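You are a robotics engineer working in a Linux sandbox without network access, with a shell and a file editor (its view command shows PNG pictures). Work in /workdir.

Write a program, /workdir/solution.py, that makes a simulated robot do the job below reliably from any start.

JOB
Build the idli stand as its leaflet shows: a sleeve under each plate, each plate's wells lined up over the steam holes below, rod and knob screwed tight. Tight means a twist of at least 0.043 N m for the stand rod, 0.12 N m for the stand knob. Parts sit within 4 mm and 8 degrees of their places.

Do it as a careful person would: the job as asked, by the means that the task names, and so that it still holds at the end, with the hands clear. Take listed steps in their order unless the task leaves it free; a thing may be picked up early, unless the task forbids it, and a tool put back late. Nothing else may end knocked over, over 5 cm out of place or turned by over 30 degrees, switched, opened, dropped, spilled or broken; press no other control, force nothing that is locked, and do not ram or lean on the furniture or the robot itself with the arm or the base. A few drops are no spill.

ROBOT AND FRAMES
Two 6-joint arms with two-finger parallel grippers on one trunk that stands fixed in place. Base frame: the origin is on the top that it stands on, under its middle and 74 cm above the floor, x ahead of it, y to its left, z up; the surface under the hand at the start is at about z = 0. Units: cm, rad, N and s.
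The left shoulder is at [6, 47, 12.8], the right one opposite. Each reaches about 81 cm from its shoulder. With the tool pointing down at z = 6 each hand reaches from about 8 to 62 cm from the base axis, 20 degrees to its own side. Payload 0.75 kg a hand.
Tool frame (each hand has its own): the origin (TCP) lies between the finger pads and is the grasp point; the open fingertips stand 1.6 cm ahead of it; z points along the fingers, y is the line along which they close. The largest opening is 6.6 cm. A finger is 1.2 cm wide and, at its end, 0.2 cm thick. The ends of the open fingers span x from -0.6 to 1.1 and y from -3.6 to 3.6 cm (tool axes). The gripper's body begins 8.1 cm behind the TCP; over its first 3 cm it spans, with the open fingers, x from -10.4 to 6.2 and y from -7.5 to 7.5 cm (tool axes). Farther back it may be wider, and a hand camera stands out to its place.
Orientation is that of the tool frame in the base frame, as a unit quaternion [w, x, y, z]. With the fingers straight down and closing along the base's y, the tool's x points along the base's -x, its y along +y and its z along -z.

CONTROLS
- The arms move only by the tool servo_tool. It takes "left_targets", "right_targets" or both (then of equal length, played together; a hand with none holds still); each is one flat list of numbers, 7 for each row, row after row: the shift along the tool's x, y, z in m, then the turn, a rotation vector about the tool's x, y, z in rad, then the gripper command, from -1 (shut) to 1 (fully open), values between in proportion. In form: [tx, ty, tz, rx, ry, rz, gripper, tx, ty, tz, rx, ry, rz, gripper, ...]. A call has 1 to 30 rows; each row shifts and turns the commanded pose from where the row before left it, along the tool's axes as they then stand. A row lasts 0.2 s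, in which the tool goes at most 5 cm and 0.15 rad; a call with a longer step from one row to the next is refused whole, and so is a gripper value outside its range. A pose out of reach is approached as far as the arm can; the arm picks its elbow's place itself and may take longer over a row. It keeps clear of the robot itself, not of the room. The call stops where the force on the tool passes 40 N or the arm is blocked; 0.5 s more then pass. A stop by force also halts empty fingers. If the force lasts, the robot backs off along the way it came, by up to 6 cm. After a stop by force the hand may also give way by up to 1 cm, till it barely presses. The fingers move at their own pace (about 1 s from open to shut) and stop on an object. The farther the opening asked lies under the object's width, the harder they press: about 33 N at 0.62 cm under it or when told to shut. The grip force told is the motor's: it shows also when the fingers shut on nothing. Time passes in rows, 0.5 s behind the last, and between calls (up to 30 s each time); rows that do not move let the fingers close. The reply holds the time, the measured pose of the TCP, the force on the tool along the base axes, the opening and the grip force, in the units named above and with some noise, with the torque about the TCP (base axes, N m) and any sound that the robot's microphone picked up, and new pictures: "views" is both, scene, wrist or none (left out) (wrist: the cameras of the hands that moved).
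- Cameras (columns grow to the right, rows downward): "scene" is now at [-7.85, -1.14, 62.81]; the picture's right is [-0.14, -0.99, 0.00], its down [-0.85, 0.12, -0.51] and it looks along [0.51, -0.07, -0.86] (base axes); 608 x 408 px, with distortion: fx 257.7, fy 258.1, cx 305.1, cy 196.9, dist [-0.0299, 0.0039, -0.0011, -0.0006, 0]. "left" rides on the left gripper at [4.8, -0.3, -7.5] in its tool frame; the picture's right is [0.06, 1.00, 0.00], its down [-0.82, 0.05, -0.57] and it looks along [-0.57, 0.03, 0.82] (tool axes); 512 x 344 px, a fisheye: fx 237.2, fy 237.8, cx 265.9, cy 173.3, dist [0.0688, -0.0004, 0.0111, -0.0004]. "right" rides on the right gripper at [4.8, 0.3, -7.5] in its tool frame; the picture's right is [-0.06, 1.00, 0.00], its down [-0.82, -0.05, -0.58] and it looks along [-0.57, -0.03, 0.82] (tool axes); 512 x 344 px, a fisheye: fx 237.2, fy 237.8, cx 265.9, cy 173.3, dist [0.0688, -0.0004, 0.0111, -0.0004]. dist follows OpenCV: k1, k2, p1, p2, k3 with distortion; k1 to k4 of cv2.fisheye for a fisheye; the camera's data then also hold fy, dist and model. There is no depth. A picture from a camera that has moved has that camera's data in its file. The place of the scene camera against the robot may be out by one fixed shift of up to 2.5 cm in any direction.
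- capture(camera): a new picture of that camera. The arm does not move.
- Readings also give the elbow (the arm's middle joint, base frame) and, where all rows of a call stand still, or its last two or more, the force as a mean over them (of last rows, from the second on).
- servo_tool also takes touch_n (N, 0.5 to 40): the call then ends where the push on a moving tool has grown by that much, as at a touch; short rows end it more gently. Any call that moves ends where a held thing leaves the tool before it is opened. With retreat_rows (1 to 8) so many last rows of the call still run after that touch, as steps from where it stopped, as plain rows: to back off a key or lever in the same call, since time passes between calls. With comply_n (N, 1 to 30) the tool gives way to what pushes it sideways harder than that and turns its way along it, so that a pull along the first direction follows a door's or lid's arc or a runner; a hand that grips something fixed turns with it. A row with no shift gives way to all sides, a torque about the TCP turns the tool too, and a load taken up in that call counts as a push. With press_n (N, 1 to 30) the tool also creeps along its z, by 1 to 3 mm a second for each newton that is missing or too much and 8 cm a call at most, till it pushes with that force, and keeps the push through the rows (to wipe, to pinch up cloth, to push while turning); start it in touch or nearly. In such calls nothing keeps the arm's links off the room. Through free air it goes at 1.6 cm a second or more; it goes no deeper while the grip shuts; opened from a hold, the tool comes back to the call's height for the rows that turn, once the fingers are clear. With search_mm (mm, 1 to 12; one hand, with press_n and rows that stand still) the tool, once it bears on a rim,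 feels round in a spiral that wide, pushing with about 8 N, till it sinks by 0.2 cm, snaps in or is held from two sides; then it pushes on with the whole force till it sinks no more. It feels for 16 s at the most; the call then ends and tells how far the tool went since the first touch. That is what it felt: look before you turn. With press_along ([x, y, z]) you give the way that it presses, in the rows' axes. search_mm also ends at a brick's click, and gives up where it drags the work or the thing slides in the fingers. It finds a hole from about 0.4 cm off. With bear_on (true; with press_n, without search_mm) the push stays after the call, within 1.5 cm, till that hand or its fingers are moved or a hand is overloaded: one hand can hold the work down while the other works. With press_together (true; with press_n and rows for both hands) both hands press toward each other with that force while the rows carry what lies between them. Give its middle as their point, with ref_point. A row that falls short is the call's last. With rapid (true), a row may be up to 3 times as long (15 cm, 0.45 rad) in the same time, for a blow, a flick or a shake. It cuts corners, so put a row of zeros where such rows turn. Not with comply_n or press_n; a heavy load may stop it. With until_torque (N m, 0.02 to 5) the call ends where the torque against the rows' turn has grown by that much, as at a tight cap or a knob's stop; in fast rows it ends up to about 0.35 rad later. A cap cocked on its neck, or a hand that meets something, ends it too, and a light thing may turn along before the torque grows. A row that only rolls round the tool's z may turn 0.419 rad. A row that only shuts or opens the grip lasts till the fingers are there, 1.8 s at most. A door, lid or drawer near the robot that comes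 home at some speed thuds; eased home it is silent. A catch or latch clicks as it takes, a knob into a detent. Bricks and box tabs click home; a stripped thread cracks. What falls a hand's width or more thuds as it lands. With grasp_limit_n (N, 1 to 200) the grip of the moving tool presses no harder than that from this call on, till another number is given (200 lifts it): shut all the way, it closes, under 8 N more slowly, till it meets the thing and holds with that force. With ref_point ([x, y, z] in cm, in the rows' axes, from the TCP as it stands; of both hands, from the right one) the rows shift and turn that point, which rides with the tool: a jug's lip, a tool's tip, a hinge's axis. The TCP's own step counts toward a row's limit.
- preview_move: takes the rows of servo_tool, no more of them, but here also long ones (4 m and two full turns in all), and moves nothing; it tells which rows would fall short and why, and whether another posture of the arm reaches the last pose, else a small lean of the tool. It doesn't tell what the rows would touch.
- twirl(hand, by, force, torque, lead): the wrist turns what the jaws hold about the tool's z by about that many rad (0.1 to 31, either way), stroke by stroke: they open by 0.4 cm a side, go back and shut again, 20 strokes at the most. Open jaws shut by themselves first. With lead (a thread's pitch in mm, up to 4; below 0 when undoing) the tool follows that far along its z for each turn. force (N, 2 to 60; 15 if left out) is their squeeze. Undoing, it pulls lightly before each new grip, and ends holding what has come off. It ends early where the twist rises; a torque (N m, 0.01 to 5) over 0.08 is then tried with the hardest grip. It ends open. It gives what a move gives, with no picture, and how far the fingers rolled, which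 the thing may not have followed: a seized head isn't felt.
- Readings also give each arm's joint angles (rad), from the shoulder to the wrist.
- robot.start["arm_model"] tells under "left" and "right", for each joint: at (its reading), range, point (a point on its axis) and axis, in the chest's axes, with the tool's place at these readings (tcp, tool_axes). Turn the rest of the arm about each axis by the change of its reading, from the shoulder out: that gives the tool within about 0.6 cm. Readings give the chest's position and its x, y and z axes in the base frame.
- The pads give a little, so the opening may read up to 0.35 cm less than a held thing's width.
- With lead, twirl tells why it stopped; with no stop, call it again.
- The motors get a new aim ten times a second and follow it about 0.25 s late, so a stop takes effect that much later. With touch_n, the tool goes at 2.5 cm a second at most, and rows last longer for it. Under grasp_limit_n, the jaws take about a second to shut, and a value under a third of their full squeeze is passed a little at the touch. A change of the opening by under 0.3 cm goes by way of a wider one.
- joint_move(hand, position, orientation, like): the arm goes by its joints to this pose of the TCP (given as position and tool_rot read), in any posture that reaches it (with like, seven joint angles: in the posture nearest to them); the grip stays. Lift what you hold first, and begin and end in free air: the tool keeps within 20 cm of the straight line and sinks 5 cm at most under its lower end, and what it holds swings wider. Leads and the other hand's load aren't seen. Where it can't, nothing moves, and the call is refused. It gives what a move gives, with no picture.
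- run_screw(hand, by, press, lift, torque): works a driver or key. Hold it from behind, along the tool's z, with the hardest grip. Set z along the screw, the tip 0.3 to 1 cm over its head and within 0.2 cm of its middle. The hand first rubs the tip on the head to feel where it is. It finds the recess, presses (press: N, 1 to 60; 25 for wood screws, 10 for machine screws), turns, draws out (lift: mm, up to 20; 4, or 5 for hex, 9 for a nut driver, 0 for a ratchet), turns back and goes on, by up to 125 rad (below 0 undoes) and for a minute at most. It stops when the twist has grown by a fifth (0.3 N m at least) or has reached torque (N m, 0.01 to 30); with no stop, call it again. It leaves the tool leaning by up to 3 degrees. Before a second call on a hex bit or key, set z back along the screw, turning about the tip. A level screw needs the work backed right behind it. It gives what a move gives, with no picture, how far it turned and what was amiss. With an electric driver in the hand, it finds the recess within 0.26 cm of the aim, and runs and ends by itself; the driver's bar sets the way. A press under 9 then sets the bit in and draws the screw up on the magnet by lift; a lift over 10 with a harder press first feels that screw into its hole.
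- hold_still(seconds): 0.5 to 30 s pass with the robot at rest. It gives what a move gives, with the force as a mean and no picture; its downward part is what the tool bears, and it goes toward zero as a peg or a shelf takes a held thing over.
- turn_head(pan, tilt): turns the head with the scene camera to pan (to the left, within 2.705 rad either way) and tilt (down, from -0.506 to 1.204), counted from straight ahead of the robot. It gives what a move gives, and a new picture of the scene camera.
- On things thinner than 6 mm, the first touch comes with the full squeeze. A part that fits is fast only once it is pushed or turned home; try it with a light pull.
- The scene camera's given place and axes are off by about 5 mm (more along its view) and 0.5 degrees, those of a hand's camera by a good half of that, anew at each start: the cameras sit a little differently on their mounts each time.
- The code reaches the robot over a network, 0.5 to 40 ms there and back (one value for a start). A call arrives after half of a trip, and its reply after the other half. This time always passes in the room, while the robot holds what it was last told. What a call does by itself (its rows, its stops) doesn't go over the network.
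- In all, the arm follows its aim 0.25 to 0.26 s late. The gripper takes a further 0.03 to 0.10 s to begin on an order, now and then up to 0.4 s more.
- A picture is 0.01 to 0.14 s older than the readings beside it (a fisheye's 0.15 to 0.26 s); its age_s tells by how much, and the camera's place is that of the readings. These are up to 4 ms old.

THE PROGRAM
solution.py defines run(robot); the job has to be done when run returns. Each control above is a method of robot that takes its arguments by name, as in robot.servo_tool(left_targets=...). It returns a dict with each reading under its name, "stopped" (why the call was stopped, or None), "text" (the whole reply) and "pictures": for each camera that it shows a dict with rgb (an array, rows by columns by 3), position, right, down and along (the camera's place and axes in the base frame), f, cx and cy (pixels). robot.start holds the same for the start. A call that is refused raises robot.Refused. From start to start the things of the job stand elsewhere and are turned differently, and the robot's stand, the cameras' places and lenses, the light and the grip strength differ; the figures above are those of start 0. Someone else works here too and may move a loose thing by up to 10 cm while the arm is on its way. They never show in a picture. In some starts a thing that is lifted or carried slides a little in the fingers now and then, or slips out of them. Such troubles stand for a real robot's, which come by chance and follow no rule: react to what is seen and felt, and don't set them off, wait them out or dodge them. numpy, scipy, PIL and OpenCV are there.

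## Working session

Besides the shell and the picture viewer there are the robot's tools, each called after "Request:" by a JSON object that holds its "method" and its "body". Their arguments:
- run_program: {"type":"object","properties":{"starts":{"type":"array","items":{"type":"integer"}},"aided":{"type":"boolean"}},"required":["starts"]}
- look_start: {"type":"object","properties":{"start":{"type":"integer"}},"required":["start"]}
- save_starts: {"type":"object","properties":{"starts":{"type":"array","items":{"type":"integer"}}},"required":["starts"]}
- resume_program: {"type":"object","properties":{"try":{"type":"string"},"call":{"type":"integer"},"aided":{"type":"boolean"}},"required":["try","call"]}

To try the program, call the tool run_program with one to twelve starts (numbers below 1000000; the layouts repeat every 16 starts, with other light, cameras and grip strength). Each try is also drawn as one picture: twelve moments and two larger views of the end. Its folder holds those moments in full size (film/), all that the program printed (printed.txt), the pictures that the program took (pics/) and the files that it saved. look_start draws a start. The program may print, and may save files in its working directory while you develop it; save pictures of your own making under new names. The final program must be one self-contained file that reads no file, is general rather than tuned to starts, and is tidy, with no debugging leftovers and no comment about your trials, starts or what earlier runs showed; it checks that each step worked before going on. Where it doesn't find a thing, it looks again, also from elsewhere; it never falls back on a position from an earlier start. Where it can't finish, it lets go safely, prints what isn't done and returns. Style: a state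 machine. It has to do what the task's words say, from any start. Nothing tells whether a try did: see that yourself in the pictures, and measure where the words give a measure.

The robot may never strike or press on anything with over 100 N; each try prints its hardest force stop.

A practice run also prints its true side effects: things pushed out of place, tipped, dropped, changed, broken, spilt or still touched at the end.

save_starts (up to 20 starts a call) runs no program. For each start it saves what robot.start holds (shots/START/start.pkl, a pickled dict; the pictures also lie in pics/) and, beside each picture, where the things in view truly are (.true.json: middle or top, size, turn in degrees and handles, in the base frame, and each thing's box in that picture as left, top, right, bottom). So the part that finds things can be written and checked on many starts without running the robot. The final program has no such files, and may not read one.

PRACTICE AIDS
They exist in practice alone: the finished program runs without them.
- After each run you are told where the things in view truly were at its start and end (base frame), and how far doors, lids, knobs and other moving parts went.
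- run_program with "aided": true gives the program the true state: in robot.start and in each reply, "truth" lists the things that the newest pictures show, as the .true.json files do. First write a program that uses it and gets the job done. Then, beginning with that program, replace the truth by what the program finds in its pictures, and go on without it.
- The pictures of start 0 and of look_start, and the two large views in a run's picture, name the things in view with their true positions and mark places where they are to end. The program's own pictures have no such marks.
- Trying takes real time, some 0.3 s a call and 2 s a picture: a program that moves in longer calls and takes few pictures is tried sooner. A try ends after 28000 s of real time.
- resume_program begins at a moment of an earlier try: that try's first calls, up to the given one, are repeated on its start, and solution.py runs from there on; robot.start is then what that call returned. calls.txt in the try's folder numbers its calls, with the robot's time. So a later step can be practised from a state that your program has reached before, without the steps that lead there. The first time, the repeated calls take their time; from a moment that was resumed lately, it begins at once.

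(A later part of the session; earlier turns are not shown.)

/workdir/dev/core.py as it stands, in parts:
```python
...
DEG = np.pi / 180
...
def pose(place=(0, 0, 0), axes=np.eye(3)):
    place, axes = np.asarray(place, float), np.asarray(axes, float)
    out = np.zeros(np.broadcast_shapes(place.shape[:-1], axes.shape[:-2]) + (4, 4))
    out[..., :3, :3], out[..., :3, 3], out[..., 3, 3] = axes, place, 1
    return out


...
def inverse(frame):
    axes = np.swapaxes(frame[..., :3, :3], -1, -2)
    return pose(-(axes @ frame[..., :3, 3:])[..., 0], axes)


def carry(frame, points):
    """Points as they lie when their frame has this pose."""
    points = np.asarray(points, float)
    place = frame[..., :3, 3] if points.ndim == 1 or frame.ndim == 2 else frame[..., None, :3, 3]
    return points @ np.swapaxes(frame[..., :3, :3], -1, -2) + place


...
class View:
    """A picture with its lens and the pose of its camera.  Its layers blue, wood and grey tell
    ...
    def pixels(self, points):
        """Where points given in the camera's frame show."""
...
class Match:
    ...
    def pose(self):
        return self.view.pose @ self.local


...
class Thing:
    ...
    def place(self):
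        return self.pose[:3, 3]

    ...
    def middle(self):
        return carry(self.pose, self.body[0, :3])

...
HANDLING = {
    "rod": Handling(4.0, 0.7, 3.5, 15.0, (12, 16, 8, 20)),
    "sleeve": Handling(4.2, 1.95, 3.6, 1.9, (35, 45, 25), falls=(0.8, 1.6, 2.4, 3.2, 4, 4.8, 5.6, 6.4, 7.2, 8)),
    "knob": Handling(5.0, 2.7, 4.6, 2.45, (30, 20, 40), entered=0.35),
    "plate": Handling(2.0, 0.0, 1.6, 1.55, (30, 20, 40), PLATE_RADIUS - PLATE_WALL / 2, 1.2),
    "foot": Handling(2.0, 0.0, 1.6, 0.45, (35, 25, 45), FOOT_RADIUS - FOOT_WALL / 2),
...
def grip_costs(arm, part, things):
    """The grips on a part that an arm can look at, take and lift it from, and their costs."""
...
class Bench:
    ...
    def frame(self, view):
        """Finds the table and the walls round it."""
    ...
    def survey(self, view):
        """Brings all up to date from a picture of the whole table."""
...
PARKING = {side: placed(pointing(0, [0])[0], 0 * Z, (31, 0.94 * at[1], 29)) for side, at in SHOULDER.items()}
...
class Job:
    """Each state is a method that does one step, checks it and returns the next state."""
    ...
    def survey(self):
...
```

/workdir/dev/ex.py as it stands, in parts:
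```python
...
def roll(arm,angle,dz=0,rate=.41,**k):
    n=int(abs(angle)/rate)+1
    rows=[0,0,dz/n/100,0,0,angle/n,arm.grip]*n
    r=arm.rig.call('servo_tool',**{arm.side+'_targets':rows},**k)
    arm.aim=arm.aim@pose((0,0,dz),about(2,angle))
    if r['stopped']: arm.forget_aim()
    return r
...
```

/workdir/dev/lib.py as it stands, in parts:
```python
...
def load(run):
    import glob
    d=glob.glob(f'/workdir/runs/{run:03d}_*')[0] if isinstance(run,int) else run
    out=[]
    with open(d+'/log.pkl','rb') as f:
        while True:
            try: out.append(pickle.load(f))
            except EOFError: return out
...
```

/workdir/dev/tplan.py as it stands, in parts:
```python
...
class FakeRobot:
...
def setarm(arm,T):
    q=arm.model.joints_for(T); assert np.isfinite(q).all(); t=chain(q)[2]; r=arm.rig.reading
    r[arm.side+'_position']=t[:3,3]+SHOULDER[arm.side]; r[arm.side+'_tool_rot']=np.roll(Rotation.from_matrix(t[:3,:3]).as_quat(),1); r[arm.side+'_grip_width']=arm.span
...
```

```bash
cd /workdir && cat src/20_camera.py src/55_room.py; cat dev/har.py dev/go.sh dev/tplan.py
```

```text
# ---------------------------------------------------------------------------------- pictures

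class View:
    """A picture with its lens and the pose of its camera.  Its layers blue, wood and grey tell
    how much each pixel looks like the table, like the holder and like metal, plastic or paper."""

    def __init__(self, picture):
        self.rgb = np.asarray(picture["rgb"], np.float32)
        self.smooth = cv2.GaussianBlur(self.rgb, (0, 0), 0.7)
        tint = np.log((self.smooth[..., 2] + 12) / (self.smooth[..., 0] + 12))
        tint -= np.median(np.r_[tint[tint > 0.22], np.full(3000, 0.45)])
        self.blue, self.wood = np.interp(tint, [-0.36, -0.1], [0, 1]), np.interp(tint, [-1.0, -0.68], [1, 0])
        seam = np.minimum(*[cv2.dilate(layer, np.ones((5, 5))) for layer in (self.blue, self.wood)])
        self.grey = (1 - self.blue - self.wood) * (1 - seam)
        self.focal = np.array([picture["f"], picture.get("fy", picture["f"])])
        self.middle = np.array([picture["cx"], picture["cy"]])
        self.lens = np.array(picture.get("dist", np.zeros(5)), float)
        self.fisheye = picture.get("model") == "fisheye"
        axes = np.array([picture["right"], picture["down"], picture["along"]], float).T
        self.told = self.pose = pose(picture["position"], turn(turn_of(axes)))
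        self.free = np.zeros(self.rgb.shape[:2], np.uint8)
        self.free[2:-2, 2:-2] = 1
        self.arm = self.joints = None

    @property
    def eye(self):
        return self.pose[:3, 3]

    def pixels(self, points):
        """Where points given in the camera's frame show."""
        k = self.lens
        if self.fisheye:
            off = np.hypot(points[..., 0], points[..., 1]) + 1e-9
            angle = np.minimum(np.arctan2(off, points[..., 2]), 1.7)
            bent = angle * np.polyval([k[3], k[2], k[1], k[0], 1], angle * angle)
            return points[..., :2] * (bent / off)[..., None] * self.focal + self.middle
        x, y = (np.clip(points[..., i] / np.maximum(points[..., 2], 1e-3), -3, 3) for i in (0, 1))
        r2 = x * x + y * y
        radial = np.polyval([k[4], k[1], k[0], 1], r2)
        flat = np.stack([x * radial + 2 * k[2] * x * y + k[3] * (r2 + 2 * x * x),
                         y * radial + 2 * k[3] * x * y + k[2] * (r2 + 2 * y * y)], -1)
        return flat * self.focal + self.middle

    def project(self, points):
        return self.pixels(carry(inverse(self.pose), points))

    def on_level(self, point, height):
        """The point at a height that shows where this one does."""
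        return self.eye + (point - self.eye) * (height - self.eye[2]) / (point[2] - self.eye[2])

    def shows(self, pixels):
        """Which pixels lie in the picture and are not covered."""
        height, width = self.free.shape
        column = np.clip(np.rint(pixels[..., 0]), 0, width - 1).astype(int)
        row = np.clip(np.rint(pixels[..., 1]), 0, height - 1).astype(int)
        return self.free[row, column] > 0

    def cover(self, points, margin=3):
        """Marks what lies behind a convex body, given by points in the camera's frame."""
        hull = cv2.convexHull(np.rint(self.pixels(points)).astype(np.int32))
        cv2.fillConvexPoly(self.free, hull, 0)
        cv2.polylines(self.free, [hull], True, 0, 2 * margin)

    def without(self, things):
        """The same view with what these things take up left out."""
        view = copy.copy(self)
        view.free = self.free.copy()
        for thing in things:
            for solid in thing.body:
                points = carry(inverse(self.pose) @ thing.pose, surface(solid))
                points = points[points[:, 2] > 0.25 * norm(points, axis=1)]
                if len(points):
                    view.cover(points, 1)
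        return view

    def greyed(self):
        """The same view with its grey layer for a picture."""
        view = copy.copy(self)
        view.smooth = np.dstack([100 + 100 * self.grey] * 3)
        return view

    def colours(self, pixels):
        return np.stack([sample(self.smooth[..., c], pixels) for c in range(3)], -1)

    def plan(self, layer, xs, ys, height):
        """A layer of the picture as seen from above a level plane, and which of its points show."""
        pixels = self.project(np.stack(np.broadcast_arrays(xs[:, None], ys[None, :], height), -1))
        return sample(layer, pixels), self.shows(pixels)


def sample(layer, pixels):
    return map_coordinates(layer, [pixels[..., 1], pixels[..., 0]], order=1, mode="nearest")


# An outline is an array with a row for each point of an edge: its place (3), the way along the
# edge (3), the way out of the shape (3), and whether the inside is brighter, darker or either.
BRIGHT, DARK, EITHER = 1, -1, 0


def edge(points, along, outward, shade):
    points = np.asarray(points, float)
    return np.hstack([points, np.broadcast_to(along, points.shape),
                      np.broadcast_to(outward, points.shape), np.full((len(points), 1), shade)])


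def circle(middle, radius, count, shade, start=0.0, span=2 * np.pi):
    angle = start + (np.arange(count) + 0.5) * span / count
    outward = np.stack([np.cos(angle), np.sin(angle), 0 * angle], 1)
    return edge(np.asarray(middle) + radius * outward, np.cross(Z, outward), outward, shade)


def line(start, end, outward, count, shade):
    return edge(np.linspace(start, end, count), unit(np.subtract(end, start)), outward, shade)


def limbs(eye, radius, low, high, count, shade):
    """The two sides of a cylinder about z, as seen from the eye."""
    spread = np.arccos(min(radius / max(np.hypot(eye[0], eye[1]), 1e-6), 0.9))
    sides = [level(heading(eye) + sign * spread) for sign in (-1, 1)]
    return np.vstack([line(radius * s + low * Z, radius * s + high * Z, s, count, shade)
                      for s in sides])


def near_arc(eye, height, radius, count, shade, span=2.4):
    return circle(height * Z, radius, count, shade, heading(eye) - span / 2, span)


def far_arc(eye, height, radius, count, shade, span=2.4):
    return near_arc(-eye, height, radius, count, shade, span)


def barrel(eye, radius, low, high, count, shade):
    """The silhouette of a cylinder about z."""
    top = (far_arc if eye[2] > high else near_arc)(eye, high, radius, count, shade)
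    bottom = (far_arc if eye[2] < low else near_arc)(eye, low, radius, count, shade)
    top[:, 8], bottom[:, 8] = 1, -1
    return np.vstack([limbs(eye, radius, low + 0.1, high - 0.1, count, shade), top, bottom])


def behind(eye, outline, height, radius):
    """Which points of an outline are seen through a level disc about z."""
    points = outline[:, :3]
    share = (height - points[:, 2:]) / (eye[2] - points[:, 2:] + 1e-9)
    return (norm((points + share * (eye - points))[:, :2], axis=1) < radius) & (abs(share[:, 0] - 0.5) < 0.5)


def mounted(shape, frame):
    """The same shape, given in a frame in which its own has this pose."""
    def outline(eye):
        own = shape(carry(inverse(frame), eye))
        return np.hstack([carry(frame, own[:, :3]), own[:, 3:9] @ np.kron(np.eye(2), frame[:3, :3].T), own[:, 9:]])
    return outline


def trace(view, outline, frames):
    """The pixels of an outline, and their outward normals, for poses in the camera's frame."""
    axes = np.swapaxes(frames[..., :3, :3], -1, -2)
    points = outline[:, :3] @ axes + frames[..., None, :3, 3]
    pixels = view.pixels(points)
    along = view.pixels(points + 0.01 * outline[:, 3:6] @ axes) - pixels
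    outward = view.pixels(points + 0.01 * outline[:, 6:9] @ axes) - pixels
    normals = unit(np.stack([along[..., 1], -along[..., 0]], -1))
    return pixels, normals * np.sign((normals * outward).sum(-1, keepdims=True))


def contrast(inside, outside, shade):
    """How strong an edge of the expected kind lies between two colours."""
    step = (inside - outside) / (0.5 * (inside + outside).mean(-1, keepdims=True) + 40)
    return np.where(shade == EITHER, norm(step, axis=-1) / np.sqrt(3),
                    shade * (step @ [0.5, 0.4, 0.1]))


def scores(view, outline, frames, width=1.2, full=0.2):
    """For each of many poses in the base frame, how well the outline lies on edges (0 to 1)."""
    pixels, normals = trace(view, outline, inverse(view.pose) @ frames)
    strength = contrast(view.colours(pixels - width * normals),
                        view.colours(pixels + width * normals), outline[:, 9])
    shown = view.shows(pixels)
    total = (np.tanh(strength / full) * shown).sum(-1)
    return total / np.maximum(shown.sum(-1), 0.6 * len(outline))


def find_edges(view, outline, frame, reach):
    """Looks across each point of the outline for the edge, up to so many pixels away."""
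    pixels, normals = trace(view, outline, frame)
    steps = np.arange(-reach - 1.25, reach + 1.26, 0.25)
    colours = view.colours(pixels[:, None] + steps[:, None] * normals[:, None])
    strength = contrast(colours[:, :-6], colours[:, 6:], outline[:, 9:])
    steps, rows = steps[3:-3], np.arange(len(outline))
    peak = (strength[:, 1:-1] > strength[:, :-2]) & (strength[:, 1:-1] >= strength[:, 2:])
    liking = np.sqrt(np.maximum(strength[:, 1:-1], 0)) * np.exp(-0.5 * (steps[1:-1] / reach) ** 2)
    best = (liking * peak).argmax(1) + 1
    before, top, after = (strength[rows, best + i] for i in (-1, 0, 1))
    offset = steps[best] + 0.125 * np.clip((before - after) / (before - 2 * top + after - 1e-9), -1, 1)
    found = pixels + offset[:, None] * normals
    weight = np.clip((top - 0.025) / 0.08, 0, 1) * peak[rows, best - 1] * view.shows(found)
    return found, normals, weight, view.shows(pixels)


@dataclass
class Match:
    """A shape fitted to a picture."""
    view: View
    local: np.ndarray        # its pose in the camera's frame
    weight: np.ndarray       # information on a nudge of that pose
    shown: float             # share of the outline that is in sight
    quality: float           # share of that which lies on an edge

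    @property
    def pose(self):
        return self.view.pose @ self.local


def match(view, shape, guess, slack, reaches=(5, 3, 2, 1.5), start=None):
    """Fits shape(eye), an outline, to the picture; slack tells how far each of its six
    coordinates may be from the guess."""
    first, frame = inverse(view.pose) @ np.array([guess, guess if start is None else start])
    prior = np.diag(np.r_[np.asarray(slack, float), 0.2] ** -2.0)
    swell = 0.0
    for reach in reaches:
        outline = shape(inverse(frame)[:3, 3])
        found, normals, strength, shown = find_edges(view, outline, frame, reach)
        for scale in (max(reach / 2, 0.6), max(reach / 3, 0.5), max(reach / 4, 0.4)):
            points = carry(frame, outline[:, :3])
            pixels = view.pixels(points)
            miss = ((pixels - found) * normals).sum(1) + swell
            slope = np.stack([((view.pixels(points + 1e-4 * axis) - pixels) * normals).sum(1) / 1e-4
                              for axis in frame[:3, :3].T], 1)
            slope = np.hstack([np.cross(outline[:, :3], slope), slope, np.ones((len(miss), 1))])
            weight = strength / (1 + (miss / scale) ** 2) ** 2 / (2 * scale) ** 2
            information = slope.T @ (slope * weight[:, None])
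            drift = np.r_[nudge_of(inverse(first) @ frame), swell]
            step = -np.linalg.solve(information + prior, slope.T @ (weight * miss) + prior @ drift)
            frame, swell = frame @ nudge(step), swell + step[6]
    tied = information[:6, 6]
    information = information[:6, :6] - np.outer(tied, tied) / (information[6, 6] + prior[6, 6])
    quality = float((strength * (abs(miss) < 0.8)).sum() / max(shown.sum(), 1))
    return Match(view, frame, information, float(shown.mean()), quality)


SCATTER = np.vstack([np.zeros(6), 2 * qmc.Halton(6, scramble=False).random(160)[1:] - 1])


def seek(view, shape, guess, slack, enough=0.7):
    """Matches a shape from the best of many poses up to twice the slack away from the guess,
    and from near the guess as well if the quality of that is not enough."""
    eye = carry(inverse(guess), view.eye)
    outline, slack, fits = shape(eye), np.asarray(slack, float), []
    blur = max(slack[3:].max(), slack[:2].max() * norm(outline[:, :3], axis=1).mean()) * view.focal[0] / norm(eye)
    for scales in ((2, 0.7), (0.9, 0.3)):
        best = guess
        for scale in scales:
            frames = best @ nudge(scale * slack * SCATTER)
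            width = np.clip(0.15 * scale * blur, 1, 5)
            best = frames[scores(view, outline, frames, width).argmax()]
        fits.append(match(view, shape, guess, slack, (2.5 * width, width + 1, 1.5, 1.5), best))
        if fits[0].quality >= enough:
            break
    return max(fits, key=lambda fit: fit.quality)


def seek_thin(view, shape, guess, aside=1.1, rise=0.5):
    """Matches an end of the rod.  Its highlights look like edges, so the search goes in fine
    steps and asks for calm just outside the outline."""
    eye = carry(inverse(guess), view.eye)
    outline, pixel = shape(eye), norm(eye) / view.focal[0]
    wider = outline.copy()
    wider[:, :3] += 3 * pixel * outline[:, 6:9]
    u, w = np.meshgrid(np.arange(-aside, aside, 0.5 * pixel), np.arange(-rise, rise, pixel))
    frames = guess @ pose(u.reshape(-1, 1) * level(heading(eye) + np.pi / 2) + w.reshape(-1, 1) * Z)
    marks = scores(view, outline, frames, 0.8, 0.1) - 0.6 * scores(view, wider, frames, 0.8, 0.1)
    best = frames[np.argmax(marks - 0.04 * ((u / aside) ** 2 + (w / rise) ** 2).ravel())]
    return match(view, shape, best, upright_within(0.15, 0.15), (1.3, 1.3))


def upright_within(shift, rise, yaw=0.3 * DEG):
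    return [0.3 * DEG, 0.3 * DEG, yaw, shift, shift, rise]


# ------------------------------------------------------------------------------ keeping clear
# Arms and what they carry are taken as balls: middle (3) and radius.

FINGER_BALLS = [(0.5, 0.1, 1.15, 0.6), (0.4, 0.3, 0.1, 0.9), (0.35, 0.6, -1.5, 1.4),
                (0.3, 1.0, -3.5, 2.0), (0.3, 1.9, -6.2, 2.9)]
PALM_BALLS = ([(x, y, -9.35, 2.2) for x in (-1.3, 1.3) for y in (-6, -3, 0, 3, 6)]
              + [(4.5, 0, -8.7, 2.6), (-5, 0, -12, 3.0), (-7.2, 0, -12, 3.0), (-9.4, 0, -12, 3.2)]
              + [(0, 0, z, 3.8) for z in (-13, -17, -20.5)])
PART_BALLS = {
    "sleeve": [(0, 0, z, 1.25) for z in (0.8, 2.0)],
    "knob": [(0, 0, 0.7, 0.9), (0, 0, 2.3, 1.6)],
    "rod": [(0, 0, z, 0.8) for z in np.linspace(0.7, ROD_LENGTH - 0.7, 15)],
    "plate": [(*radius * level(angle)[:2], 1.2, 1.5) for radius, count in ((5.7, 18), (3, 8), (0, 1))
              for angle in np.arange(count) * 2 * np.pi / count],
    "foot": [(*5 * level(angle)[:2], 0.6, 0.95) for angle in np.arange(20) * np.pi / 10],
}
LEVERS = np.array([50, 50, 40, 20, 22, 12])      # about how far a turn of each joint moves the hand


def hand_balls(opening, load=None):
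    """The balls of a hand and its load in the tool's frame, those that may touch the table first."""
    balls = [(x, side * (opening / 2 + y), z, r) for x, y, z, r in FINGER_BALLS for side in (-1, 1)]
< truncated lines 302-380 >
...framed & (norm(nearest - middles, axis=-1) > radii).all(-1)).all(-1)
        eyes = carry(tools[shown], eye)
        lines = np.linspace(points[0] + size * unit(eyes - points[0]), eyes, 24)
        shown[shown] = np.minimum(self.gaps(lines), self.beside(lines)).min(0) > 0.2 if len(eyes) else False
        return shown

    def route(self, goal, margin):
        """Postures that lead to a goal with a margin, which may shrink toward the ends."""
        start, floor = self.start, KNOB_HEIGHT
        ends = np.array([start, goal])
        tight = self.clearance(ends, floor)

        def is_free(postures):
            eased = tight[:, None] - 0.15 + 0.12 * np.maximum(sweep(ends[:, None], postures) - 4, 0)
            return self.clearance(postures, floor) >= np.minimum(margin, eased.min(0))

        tools, chance = self.model.tool(ends), np.random.default_rng(0)
        asides = [self.model.joints_for(move) for by in (4, 8, 14)
                  for move in (raised(tools, by), tools @ pose(-by * Z))]
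        for spread, margin in ((0.25, margin), (0.45, margin), (0.7, margin), (0.4, margin / 2)):
            shares = np.clip(chance.uniform(-0.2, 1.2, (160, 1)), 0, 1)
            nodes = np.vstack(asides + [start + shares * (goal - start) + chance.normal(0, spread, (160, 6))])
            nodes = nodes[within_range(nodes)]
            nodes = np.vstack([ends, nodes[is_free(nodes)]])
            lengths, checked = sweep(nodes[:, None], nodes) + 12, set()
            for _ in range(250):
                before = dijkstra(lengths, indices=1, return_predecessors=True)[1]
                way = [0]
                while before[way[-1]] >= 0:
                    way.append(before[way[-1]])
                if len(way) == 1:
                    break
                for i, j in zip(way, way[1:]):
                    if (i, j) not in checked and not is_free(
                            np.linspace(nodes[i], nodes[j], int(lengths[i, j] / 1.5))).all():
                        lengths[i, j] = lengths[j, i] = 0
                        break
                    checked.add((i, j))
                else:
                    return nodes[way[1:]]
        raise Trouble("there is no free way")
"""dev harness: runs core.Job with logging (trace.txt, log.pkl, job_<call>.pkl)"""
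import sys,os,time,pickle,functools,glob,traceback; sys.path.insert(0,'/workdir/dev')
from lib import Rec,load
import core
from core import *
np.set_printoptions(precision=2,suppress=True,linewidth=200)
S=type('S',(),{})(); S.G=np.eye(4); S.f=None; S.job=None; S.stop=None; S.quiet=0; S.dump=True; S.fits=[]; S.peek=True
NAMES={'plate':'idli plate','sleeve':'spacer sleeve','foot':'idli stand foot','rod':'stand rod','knob':'stand knob'}
def log(*a):
    if S.f: print(f'{S.rob.n:4d}',*a,file=S.f,flush=True)
def tru(kind,near):
    T=[t for t in getattr(S.rob,'lastt',None) or [] if t['name']==NAMES[kind]] if 'lastt' in S.rob.__dict__ else []
    if not T: return None
    t=dict(min(T,key=lambda t:norm(carry(S.G,t['centre'])-near))); t['c']=carry(S.G,t['centre']); return t
def vs(kind,mid):
    t=tru(kind,mid)
    return '' if t is None else f"| true {t['centre']} err {mid-t['c']} yaw {t['yaw']} tilt {t.get('tilt')}"
def gauge_from(T):
    pl=[np.array(t['centre'][:2]) for t in T if t['name']=='idli plate']; M=np.array(S.job.rig.calibration.marks)[:,:2]
    A=np.array([min(pl,key=lambda p:apart(p,m)) for m in M])
    x=least_squares(lambda x:(A@about(2,x[2])[:2,:2].T+x[:2]-M).ravel(),np.zeros(3),loss='soft_l1',f_scale=.1).x
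    S.G=standing(x[0],x[1],0,x[2]); log('gauge',x)
class Stop(BaseException): pass
def patch(owner,name,after):
    f=getattr(owner,name)
    @functools.wraps(f)
    def g(*a,**k):
        r=f(*a,**k)
        try: after(r,*a,**k)
        except Exception: log('LOGERR',traceback.format_exc()[-300:])
        return r
    setattr(owner,name,g)
def state(name):
    f=getattr(Job,name)
    @functools.wraps(f)
    def g(job):
        if S.dump:
            rb,rd=job.rig.robot,job.rig.reading; job.rig.robot=job.rig.reading=None
            pickle.dump((job,name,S.G),open(f'job_{S.rob.n:04d}_{name}.pkl','wb')); job.rig.robot,job.rig.reading=rb,rd
        log(f'== {name} n={len(job.bench.stack)} {job.hand.arm.side} t={job.rig.reading["time_s"]:.0f} real={time.time()-S.t0:.0f}')
        if S.stop and S.stop(job,name): raise Stop
        try: r=f(job)
        except Trouble as e: log('TROUBLE',e); raise
        except Exception as e:
            if not S.dump: raise
            log('CRASH',traceback.format_exc()); raise Trouble('CRASH '+repr(e))
        if name=='calibrate' and S.rob.__dict__.get('lastt'): gauge_from(S.T0)
        if name=='map_table': S.T0=S.rob.__dict__.get('lastt')
        if name=='survey':
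            b=job.bench; log('  loose',''.join(p.kind[0] if p.upright else p.kind[0].upper() for p in b.loose),'foot',b.foot and b.foot.place[:2],vs('foot',b.foot.middle+.33*Z) if b.foot else '')
        if name=='plan': log('  ',job.hand.arm.side,job.part.kind,job.part.middle,desc(job.grip))
        return r
    setattr(Job,name,g)
def desc(T): return f'az{heading(np.cross(T[:3,1],Z))/DEG:.0f} t{np.arccos(np.clip(-T[2,2],-1,1))/DEG:.0f}'
def on_plates(r,view,area,**k):
    if k.get('height') and sys._getframe(2).f_code.co_name=='find_seated': log('    plates',[(f.pose[:3,3].round(2).tolist(),'yaw %.1f q%.2f'%(heading(f.pose[:,0])/DEG+30,f.quality),vs('plate',f.pose[:3,3]+1.2*Z)) for f in r])
def on_seek(r,view,shape,guess,slack,enough=0,up=2):
    who=sys._getframe(up).f_code.co_name
    if who in('rate','find_foot') or sys._getframe(up+1).f_code.co_name=='find_foot': return
    d=nudge_of(inverse(guess)@r.pose); log(f'    seek {who} q{r.quality:.2f} s{r.shown:.2f} d{d[3:]} r{(d[:3]/DEG).round(1)}'); S.fits.append((S.rob.n,who,r,shape))
def on_look(r,h,exact=False):
    if h.arm.load: p=h.held; m=p.middle; log('    held',p.kind,m,'tilt %.1f yaw %.1f w %.2f'%(np.arccos(min(p.pose[2,2],1))/DEG,heading(p.pose[:,0])/DEG+30,h.arm.opening),vs(p.kind,m))
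def on_slide(r,a,goal,*x,**k):
    t=a.tool; log('    slide',a.side[0],'z %.1f miss'%goal[2,3],t[:3,3]-goal[:3,3],(turn_of(t[:3,:3]@goal[:3,:3].T)/DEG).round(1),'F',a.read('contact_force'))
def on_rows(r,a,steps,**k):
    if steps[:,2].sum()>.5 and abs(steps[:,:2]).max()==0: log('    roll %.1f'%steps[:,2].sum(),k,str(a.rig.reading['stopped'])[:20],'q6 %.2f'%a.joints[5],'M',a.read('moment'),'F',a.read('contact_force'),a.tool[:3,3],a.opening)
def peek(h,tag):
    h.arm.run_rows(np.zeros((4,6))); M=h.arm.read('moment'); h.arm.view(True); T=S.rob.lastt
    log('    TRUE',tag,'M',M,'q6 %.3f'%h.arm.joints[5],[(t['name'][-4:],t['centre'][2],t['yaw']) for t in T if apart(carry(S.G,t['centre']),h.bench.foot.place)<2 and t['centre'][2]>14],[t['centre'] for t in T if t['name']=='stand knob'])
def knob_trials():
    wb,ls=Hand.wind_back,Hand.leave_screw
    def wind_back(h,kind,place):
        if kind=='knob': peek(h,'before wind back'); S.place=place
        wb(h,kind,place)
    def tighten(h,kind,place,torque,rate,old=Hand.tighten):
        if kind=='rod': return old(h,kind,place,torque,rate)
        for torque,opt in [(.16,{}),(.16,{}),(.16,{'press_n':10}),(.25,{}),(.25,{'press_n':15}),(.35,{'press_n':15}),(.5,{'press_n':20})]:
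            try:
                h.wind_back(kind,place); h.shut_on(kind); peek(h,'shut')
                r=h.arm.run_rows(rolling(2.3,rate=.08),until_torque=torque,**opt); peek(h,f'{torque} {opt} {r}')
                if opt: h.arm.aim=h.arm.told
            except Trouble as e: log('TROUBLE',e)
    Hand.wind_back,Hand.tighten=wind_back,tighten
def install():
    for n,f in list(vars(Job).items()):
        if n in STATES: state(n)
    patch(core,'seek_thin',lambda r,v,s,g,*a,**k:on_seek(r,v,s,g,0,0,3)); patch(core,'find_plates',on_plates); patch(core,'pinpoint',lambda r,g,f,w:log('    pinpoint',w,r,vs('knob',r+1.6*Z) if 'knob' in w else ''))
    patch(core,'seek',on_seek); patch(Hand,'look',on_look); patch(Arm,'slide',on_slide); patch(Arm,'run_rows',on_rows)
    patch(core,'intersect',lambda r,g,*a:log('    intersect',r[0],'miss %.2f'%r[1],'moved',r[0]-g,vs('rod',r[0]+(ROD_LENGTH/2*Z if r[0][2]<8 else -ROD_LENGTH/2*Z))))
    patch(Hand,'inspect',lambda r,h,p,near:log('    inspect',p.kind,p.middle,vs(p.kind,p.middle)))
    patch(Calibration,'solve',lambda r,c:log('    solve',len(r),'med %.1f max %.1f'%(np.median(r),r.max())))
    patch(Job,'choose_seat',lambda r,j:log('    seat',desc(r),'fall',j.fall))
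    patch(Job,'peck',lambda r,j,a:log('    peck',a,'depth %.2f'%r,'foot',j.bench.foot.place))
    patch(Hand,'let_go',lambda r,h,k:log('    let go'))
import re
STATES=set(re.findall(r'self\.(\w+)',' '.join(l for l in open('/workdir/dev/core.py').read().split('class Job')[1].split('\n') if 'return' in l or 'state =' in l)))|{'clear_view'}
STATES={n for n in STATES if callable(vars(Job).get(n)) and vars(Job)[n].__code__.co_argcount==1}-{'seats','choose_seat','missing','entry','is_patient','tip_at','peck'}
def rundir(run): return glob.glob(f'/workdir/runs/{run:03d}_*')[0] if isinstance(run,int) else '/workdir/runs/'+run
def loadjob(run,call,name='*'):
    return pickle.load(open(sorted(glob.glob(f'{rundir(run)}/job_{call:04d}_{name}.pkl'),key=os.path.getmtime)[0],'rb'))
def begin(robot,resume=None,stop=None):
    install(); S.rob=Rec(robot); S.f=open('trace.txt','w'); S.t0=time.time(); S.stop=stop
    if resume:
        job,name,S.G=loadjob(*resume); job.rig.robot=S.rob; job.rig.reading=robot.start; S.rob.n=resume[1]; open('offset','w').write(str(resume[1]))
        fresh=Job(S.rob)
        for k,v in vars(fresh).items(): vars(job).setdefault(k,v)
        job.troubles=Counter()
        for k,v in vars(fresh.bench).items(): vars(job.bench).setdefault(k,v)
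    else: job,name=Job(S.rob),'clear_view'
    S.job=job; return job,name
def main(robot,resume=None,stop=None,pre=None):
    if pre: pre()
    job,name=begin(robot,resume,stop)
    log('real start',time.time())
    try: job.run(getattr(job,name))
    except Stop: print('stopped')
    except Exception: print(traceback.format_exc()[-600:])
    print('calls',S.rob.n,'real %.0f'%(time.time()-S.t0),'stack',len(job.bench.stack),'troubles',job.troubles)
class Replay:
    Refused=RuntimeError
    def __init__(s,run,call):
        d=rundir(run); s.L=load(d); s.off=int(open(d+'/offset').read()) if os.path.exists(d+'/offset') else 0; s.n=call
        s.start=[e[2] for e in s.L[:call-s.off+1] if 'left_position' in e[2]][-1]
    def __getattr__(s,name):
        if name.startswith('_') or name=='lastt': raise AttributeError(name)
        def call(**k):
            s.n+=1
            if s.n-s.off>=len(s.L): raise Stop
            e=s.L[s.n-s.off]; assert e[0]==name,(s.n,e[0],name)
            if e[2].get('truth'): s.lastt=e[2]['truth']
            return e[2]
        return call
def replay(run,call,name='*'):
    "job at that call, fed with the logged replies"
    job,name,S.G=loadjob(run,call,name); S.rob=job.rig.robot=Replay(run,call); job.rig.reading=S.rob.start; S.job=job; S.dump=False; S.f=sys.stdout; S.t0=time.time(); return job,name
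#!/bin/bash
# go.sh "args for har.main"  -> writes the dev solution.py
cd /workdir; python3 dev/build.py
cat > solution.py <<F
import os; os.environ['OMP_NUM_THREADS']='1'
import sys; sys.path.insert(0,'/workdir/dev')
import har
def run(robot): har.main(robot,$1)
F
"""offline: kinematic dry run of the planning on the surveyed layouts"""
import sys,time; sys.path.insert(0,'/workdir/dev')
from surv import *
import core
class FakeRobot:
    Refused=RuntimeError
    def __init__(s,r): s.start=dict(r)
def setarm(arm,T):
    q=arm.model.joints_for(T); assert np.isfinite(q).all(); t=chain(q)[2]; r=arm.rig.reading
    r[arm.side+'_position']=t[:3,3]+SHOULDER[arm.side]; r[arm.side+'_tool_rot']=np.roll(Rotation.from_matrix(t[:3,:3]).as_quat(),1); r[arm.side+'_grip_width']=arm.span
def trav(h,T,log):
    a=h.arm; t=time.time(); q=a.model.joints_for(T)
    try:
        w=Room(a,h.bench.things,a.span,a.load).route(q,2.5); log.append(f'{len(w)}'+('!%.1f'%(time.time()-t) if time.time()-t>1 else ''))
    except Trouble: log.append('NOWAY')
    setarm(a,T)
def desc(T): 
    z=T[:3,2]; y=T[:3,1]; return f'az{heading(np.cross(y,Z))/DEG:.0f} t{np.arccos(-z[2])/DEG:.0f}'
def dry(s,verbose):
    r,v,T=survey(s); job=Job(FakeRobot(r)); b=job.bench; b.frame(v); b.survey(v)
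    for h in job.hands: setarm(h.arm,PARKING[h.arm.side])
    out=[f'L{s}',str(len(b.loose))]; t0=time.time()
    for k,kind in enumerate(ORDER):
        log=[]
        try:
            if not any(p.kind==kind for p in b.loose): b.loose.append(Thing('sleeve',pose(np.array([t['centre'] for t in T if 'spacer' in t['name'] and t['centre'][2]<1.2][0])*[1,1,0])@LYING[0]))
            job.plan(); h=job.hand; a=h.arm; p=job.part; a.span=HANDLING[kind].opening
            if kind=='rod': sides(a,*viewpoints(a,b.things,raised(job.grip,9),carry(p.pose,ROD_LENGTH*Z)+STUB_POINTS,1.5),carry(p.pose,ROD_LENGTH*Z))
            trav(h,backed_off(job.grip),log); b.loose.remove(p); a.load=Thing(kind,inverse(job.grip)@p.pose); a.span=HANDLING[kind].width; setarm(a,raised(job.grip,7))
            E=job.choose_seat()
            if kind=='rod':
                trav(h,raised(E,4),log); setarm(a,raised(E,1.6)); print('   rod',desc(job.grip),desc(E))
            else:
                V=sides(a,*viewpoints(a,b.things,raised(E,3.5),b.rod_top+STUB_POINTS,1.5),b.rod_top)
                for x in V[:2]: trav(h,x,log)
                log.append(str([np.r_[x[:3,3]-raised(E,3.5)[:3,3],turn_of(x[:3,:3]@E[:3,:3].T)[2]/DEG].round().astype(int).tolist() for x in V]).replace(' ','')); trav(h,raised(E,3.3),log)
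            setarm(a,raised(job.seat,job.fall)@inverse(a.load.pose)@pose(-6*Z)); a.load=None; a.span=6.6
            b.stack.append(Thing(kind,job.seat.copy()))
            if kind=='rod':
                b.stack[0].pose[2,3]=.6; setarm(a,PARKING[a.side]); f0=b.foot.place.copy()
                for x in job.hands: x.take_hold=x.inspect=lambda *q,**k:None; x.arm.slide=lambda *q,**k:None
                job.hold_foot(); out.append('shift%.1f'%apart(f0,b.foot.place))
            else:
                pl=kind=='plate'; pts=job.seat[:3,3]+(np.array([PLATE_FLOOR*Z,*WELLS]) if pl else np.array([[0,0,2.4],[0,0,.5]]))
                tl,c=vantages(a,b.things,pts,*((19,(12,25,0),4) if pl else (15,(25,38,12),3))); log.append(f'chk{np.isfinite(c).sum()}')
            trav(h,PARKING[a.side],log)
            line=f'{kind[0]}{a.side[0].upper()} {desc(job.grip)}>{desc(E)} f{job.fall:.1f} '+' '.join(log)
            if verbose or 'NOWAY' in line or '!' in line or 'chk0' in line: print('  ',k,line)
            out.append(f'{kind[0]}{a.side[0].upper()}'+(f'{job.fall:.0f}' if job.fall>1 else ''))
        except Trouble as e:
            print('  ',k,kind,'TROUBLE',e,log); break
    print(' '.join(out),'%.0fs'%(time.time()-t0),flush=True)
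for s in sys.argv[2:]: dry(int(s),sys.argv[1]=='v')
```

```bash
cd /workdir && sed -n 22,105p src/55_room.py; cat dev/surv.py
```

```text
def hand_balls(opening, load=None):
    """The balls of a hand and its load in the tool's frame, those that may touch the table first."""
    balls = [(x, side * (opening / 2 + y), z, r) for x, y, z, r in FINGER_BALLS for side in (-1, 1)]
    if load:
        balls = [(*carry(load.pose, ball[:3]), ball[3]) for ball in PART_BALLS[load.kind]] + balls
    return np.array(balls + PALM_BALLS)


def arm_balls(model, joints, balls):
    """The middles and radii of a hand's balls and of those of its forearm, in the base frame."""
    elbow, wrist, tool, _ = chain(joints + model.error(joints))
    forearm = elbow[..., None, :] + np.linspace(0, 0.85, 6)[:, None] * (wrist - elbow)[..., None, :]
    return (carry(model.base, np.concatenate([carry(tool, balls[:, :3]), forearm], -2)),
            np.r_[balls[:, 3], 5, [3.6] * 5])


def sweep(start, end):
    return norm((end - start) * LEVERS, axis=-1)


def strain(joints):
    """Grows toward the ends of the joints' ranges."""
    share = (2 * joints - JOINT_LOW - JOINT_HIGH) / (JOINT_HIGH - JOINT_LOW)
    return 2 * (share ** 6).sum(-1) + 0.15 * joints[..., 3] ** 2


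class Room:
    """What one arm, with its fingers so far open and a load posed in its tool's frame, must
    keep clear of: the things, the other arm and the table."""

    def __init__(self, arm, things, opening, load=None):
        self.model, self.balls, self.start = arm.model, hand_balls(opening, load), arm.joints
        self.low = len(self.balls) - len(PALM_BALLS) - 4
        solids = [(inverse(thing.pose @ pose(solid[:3])), solid[3:]) for thing in things for solid in thing.body]
        self.frames, self.sizes = (np.array(column, np.float32) for column in zip(*solids))
        other = arm.other
        self.other = arm_balls(other.model, other.joints, hand_balls(other.opening, other.load))

    def gaps(self, points):
        """How far points are from the nearest thing."""
        local = np.asarray(points, np.float32) @ self.frames[:, :3, :3].transpose(2, 1, 0).reshape(3, -1)
        out = abs(local.reshape(*local.shape[:-1], 3, -1) + self.frames[:, :3, 3].T) - self.sizes[:, :3].T
        flat = np.hypot(np.maximum(out[..., 0, :], 0), np.maximum(out[..., 1, :], 0)) - self.sizes[:, 3]
        high = out[..., 2, :]
        return (np.hypot(np.maximum(flat, 0), np.maximum(high, 0)) + np.minimum(np.maximum(flat, high), 0)).min(-1)

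    def beside(self, points):
        """How far points are from the other arm."""
        return (cdist(points.reshape(-1, 3), self.other[0]) - self.other[1]).min(1).reshape(points.shape[:-1])

    def clearance(self, joints, floor=None):
        """The least gap in each posture.  Unless a floor is given, fingers and load may go
        down to the table."""
        middles, radii = arm_balls(self.model, joints, self.balls)
        over = middles[..., 2] - (floor or 0)
        if floor is None:
            over[..., :self.low] += 3
        return (np.min([self.gaps(middles), over, self.beside(middles) - 1], 0) - radii).min(-1)

    def cost(self, tools, least=0.5):
        """How awkward each tool pose is; infinite if it is out of reach or too close to something."""
        joints = self.model.joints_for(tools)
        cost, reached = np.full(joints.shape[:-1], np.inf), within_range(joints)
        if reached.any():
            gap = self.clearance(joints[reached])
            cost[reached] = np.where(gap > least, strain(joints[reached]) + 3 * np.exp(least - gap), np.inf)
        return cost

    def detour(self, tools):
        """A cost for how far the arm has to go to each pose."""
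        return 0.02 * np.nan_to_num(sweep(self.start, self.model.joints_for(tools)))

    def sees(self, tools, points, size):
        """From which tool poses the camera shows all these points of a thing of this size."""
        eye = self.model.mount[:3, 3]
        rays = carry(inverse(tools), points) - eye
        reach, rays = norm(rays, axis=-1, keepdims=True), unit(rays)
        local = rays @ self.model.mount[:3, :3]
        framed = (local[..., 2] > 0.64) & (abs(local[..., 1]) < 0.56)
        middles, radii = self.balls[:-len(PALM_BALLS), :3] - eye, self.balls[:-len(PALM_BALLS), 3]
        nearest = np.clip(rays @ middles.T, 0, reach)[..., None] * rays[..., None, :]
        shown = (framed & (norm(nearest - middles, axis=-1) > radii).all(-1)).all(-1)
        eyes = carry(tools[shown], eye)
        lines = np.linspace(points[0] + size * unit(eyes - points[0]), eyes, 24)
import sys,pickle,json,glob; sys.path.insert(0,'/workdir/dev')
from lib import load
from ex import *
def survey(s,fix=True):
    L=load(f'/workdir/runs/{25 if s<12 else 26:03d}_start{s}'); r=L[-1][2]; v=View(r['pictures']['scene']); T=t0(s)
    for t in r['truth']:
        if not any(norm(np.subtract(t['centre'],u['centre']))<.5 for u in T): T.append(t)
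    if not fix: return r,v,T
    P=find_plates(v,(-5,70,-75,65),True); pl=[t for t in T if t['name']=='idli plate']
    pr=[(p,min(pl,key=lambda t:apart(t['centre'],p.pose[:3,3]))) for p in P]
    f=lambda x:np.concatenate([(lambda c:v.pixels(carry(inverse(c),[*t['centre'][:2],1.5]))-v.pixels(carry(p.local,[0,0,1.5])))(pose(v.told[:3,3]+x[3:],turn(x[:3])@v.told[:3,:3])) for p,t in pr]+[x/([.02]*3+[3]*3)])
    x=least_squares(f,np.zeros(6)).x; v.pose=pose(v.told[:3,3]+x[3:],turn(x[:3])@v.told[:3,:3]); v.np=len(P); v.x=x; return r,v,T
if __name__=='__main__':
    ims=[]
    for s in range(16):
        r,v,T=survey(s); print(s,v.np,len(T),v.x[:3]/DEG,v.x[3:],v.told[:3,3])
        im=v.rgb[20:330,40:570].astype(np.uint8)[...,::-1].copy(); cv2.putText(im,str(s),(4,14),0,.5,(0,255,255),1); ims.append(im)
    cv2.imwrite('/workdir/pics/m.png',np.vstack([np.hstack(ims[i:i+4]) for i in range(0,16,4)]))
```

```bash
cd /workdir && cat > /tmp/rodh.py <<'E'
import os; os.environ['OMP_NUM_THREADS']='1'
import sys; sys.path.insert(0,'/workdir/dev'); sys.argv=['x','q']
from tplan import *
for s in range(16):
    r,v,T=survey(s); job=Job(FakeRobot(r)); b=job.bench; b.frame(v); b.survey(v)
    for h in job.hands: setarm(h.arm,PARKING[h.arm.side])
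    rod=[p for p in b.loose if p.kind=='rod'][0]; out=f'L{s} rod {rod.place[:2].round()} '
    for hh in (15,14,13):
        out+=f' | h{hh}:'
        for t in (8,12,16,20,24):
            core.HANDLING['rod'].height=hh; core.HANDLING['rod'].tilts=(t,)
            c=[grip_costs(h.arm,rod,b.things)[1] for h in job.hands]
            out+=' '+'/'.join(str(len(x)) for x in c)
    print(out)
E
python3 /tmp/rodh.py
```

```text
L0 rod [46. 14.]  | h15: 12/0 12/0 12/0 12/0 12/0 | h14: 12/0 12/0 12/0 12/0 12/0 | h13: 14/0 14/0 13/0 13/0 12/0
L1 rod [39. -3.]  | h15: 0/0 0/6 0/8 0/8 4/10 | h14: 0/0 0/6 0/8 1/10 5/10 | h13: 0/4 0/8 0/10 3/10 5/10
L2 rod [42.  3.]  | h15: 0/0 0/0 6/0 7/0 8/0 | h14: 0/0 4/0 6/0 8/0 8/0 | h13: 0/0 5/0 8/0 8/0 9/1
L3 rod [44. -0.]  | h15: 0/0 0/0 0/0 0/0 2/4 | h14: 0/0 0/0 0/0 0/0 4/4 | h13: 0/0 0/0 0/0 0/2 4/5
L4 rod [43. 11.]  | h15: 12/0 12/0 12/0 12/0 12/0 | h14: 13/0 13/0 13/0 13/0 13/0 | h13: 15/0 13/0 13/0 13/0 13/0
L5 rod [45. -1.]  | h15: 0/0 0/0 0/0 0/0 0/3 | h14: 0/0 0/0 0/0 0/0 0/4 | h13: 0/0 0/0 0/0 0/1 1/5
L6 rod [44. -2.]  | h15: 0/0 0/0 0/0 0/0 0/4 | h14: 0/0 0/0 0/0 0/3 0/5 | h13: 0/0 0/0 0/0 0/4 2/6
L7 rod [44.  5.]  | h15: 0/0 0/0 5/0 7/0 8/0 | h14: 0/0 1/0 6/0 7/0 8/0 | h13: 0/0 4/0 7/0 8/0 9/0
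L8 rod [39. -5.]  | h15: 0/8 0/10 0/10 0/10 0/11 | h14: 0/10 0/10 0/11 0/12 0/12 | h13: 0/12 0/12 0/12 0/12 1/12
L9 rod [39. -5.]  | h15: 0/8 0/10 0/10 0/10 0/11 | h14: 0/10 0/10 0/11 0/12 0/12 | h13: 0/12 0/12 0/12 0/12 1/12
L10 rod [44. 10.]  | h15: 9/0 9/0 11/0 11/0 11/0 | h14: 9/0 11/0 11/0 11/0 11/0 | h13: 11/0 11/0 11/0 11/0 11/0
L11 rod [39.  5.]  | h15: 6/0 8/0 10/0 10/0 10/0 | h14: 8/0 10/0 10/0 10/0 11/2 | h13: 10/0 10/0 12/0 12/0 12/3
L12 rod [43.  9.]  | h15: 9/0 11/0 11/0 11/0 11/0 | h14: 11/0 11/0 11/0 11/0 11/0 | h13: 11/0 11/0 11/0 12/0 12/0
L13 rod [41. -1.]  | h15: 0/0 0/0 0/0 0/4 4/6 | h14: 0/0 0/0 0/3 3/6 6/8 | h13: 0/0 0/0 0/4 4/6 6/8
L14 rod [39. -5.]  | h15: 0/8 0/10 0/10 0/10 0/11 | h14: 0/10 0/10 0/11 0/12 0/12 | h13: 0/12 0/12 0/12 0/12 1/12
L15 rod [44. -4.]  | h15: 0/0 0/0 0/0 0/5 0/7 | h14: 0/0 0/0 0/3 0/6 0/7 | h13: 0/0 0/0 0/5 0/7 0/8
```

```bash
cd /workdir && cat dev/ed.py; python3 - <<'E'
import sys; sys.path.insert(0,'dev')
import pickle,glob,numpy as np
from core import *
for s in range(16):
    r=pickle.load(open(f'shots/{s}/start.pkl','rb')); o=[]
    for side in('left','right'):
        v=View(r['pictures'][side]); T=pose(r[side+'_position'],Rotation.from_quat(np.roll(r[side+'_tool_rot'],-1)).as_matrix()); m=inverse(T)@v.told
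        rows=[v.pixels(carry(inverse(m),[.3+h*np.sin(t*DEG),0,.3+h*np.cos(t*DEG)]))[1] for t,h in((12,14),(20,13.3),(24,13),(28,11.5),(32,10.3))]
        o.append(f'{m[:3,3].round(1)} cy {v.middle[1]:.0f} rows {np.round(rows)}')
    print(s,*o)
E
```

```text
def sub(p,a,b,n=1):
    p='/workdir/'+(p if '/' in p else __import__('glob').glob(f'/workdir/src/{p}_*')[0][9:])
    s=open(p).read(); assert s.count(a)>=1,(p,a[:60]); assert n==0 or s.count(a)==1,('many',p,a[:60]); open(p,'w').write(s.replace(a,b))
def cut(p,a,b,new):
    p='/workdir/'+(p if '/' in p else __import__('glob').glob(f'/workdir/src/{p}_*')[0][9:])
    s=open(p).read(); i=s.index(a); j=s.index(b,i) if b else len(s); open(p,'w').write(s[:i]+new+s[j:])
0 [ 4.7 -0.3 -7.5] cy 173 rows [42. 22. 13. 10.  8.] [ 4.7  0.3 -7.4] cy 173 rows [42. 23. 13. 10.  8.]
1 [ 4.8 -0.3 -7.5] cy 173 rows [44. 24. 15. 12. 10.] [ 4.8  0.3 -7.4] cy 173 rows [43. 23. 14. 11.  9.]
2 [ 4.8 -0.3 -7.4] cy 173 rows [42. 23. 13. 11.  8.] [ 4.8  0.3 -7.4] cy 173 rows [42. 23. 13. 10.  8.]
3 [ 4.7 -0.2 -7.4] cy 173 rows [42. 23. 13. 10.  8.] [ 4.8  0.3 -7.4] cy 173 rows [43. 23. 14. 11.  9.]
4 [ 4.8 -0.4 -7.5] cy 173 rows [42. 23. 13. 11.  9.] [ 4.7  0.3 -7.5] cy 173 rows [42. 22. 13. 10.  8.]
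5 [ 4.8 -0.3 -7.4] cy 173 rows [43. 23. 14. 11.  9.] [ 4.8  0.3 -7.4] cy 173 rows [43. 24. 14. 11.  9.]
6 [ 4.7 -0.3 -7.4] cy 173 rows [42. 22. 13. 10.  8.] [ 4.7  0.3 -7.5] cy 173 rows [42. 23. 13. 11.  8.]
7 [ 4.7 -0.3 -7.5] cy 173 rows [42. 23. 13. 11.  9.] [ 4.7  0.3 -7.5] cy 173 rows [43. 23. 13. 11.  9.]
8 [ 4.7 -0.3 -7.5] cy 173 rows [42. 23. 13. 10.  8.] [ 4.7  0.3 -7.4] cy 173 rows [42. 22. 13. 10.  8.]
9 [ 4.7 -0.4 -7.4] cy 173 rows [42. 22. 13. 10.  8.] [ 4.8  0.3 -7.4] cy 173 rows [42. 23. 13. 10.  8.]
10 [ 4.7 -0.2 -7.4] cy 173 rows [42. 22. 12. 10.  7.] [ 4.8  0.3 -7.4] cy 173 rows [43. 23. 14. 11.  9.]
11 [ 4.8 -0.3 -7.5] cy 173 rows [43. 24. 14. 12. 10.] [ 4.7  0.3 -7.4] cy 173 rows [42. 23. 13. 10.  8.]
12 [ 4.7 -0.3 -7.5] cy 173 rows [42. 23. 13. 11.  8.] [ 4.7  0.3 -7.4] cy 173 rows [43. 23. 13. 11.  9.]
13 [ 4.7 -0.3 -7.5] cy 173 rows [42. 23. 13. 10.  8.] [ 4.7  0.3 -7.4] cy 173 rows [42. 23. 13. 10.  8.]
14 [ 4.7 -0.3 -7.5] cy 173 rows [41. 22. 12.  9.  7.] [ 4.8  0.3 -7.5] cy 173 rows [42. 23. 13. 10.  8.]
15 [ 4.7 -0.3 -7.5] cy 173 rows [42. 22. 13. 10.  8.] [ 4.7  0.3 -7.5] cy 173 rows [42. 22. 12. 10.  8.]
```

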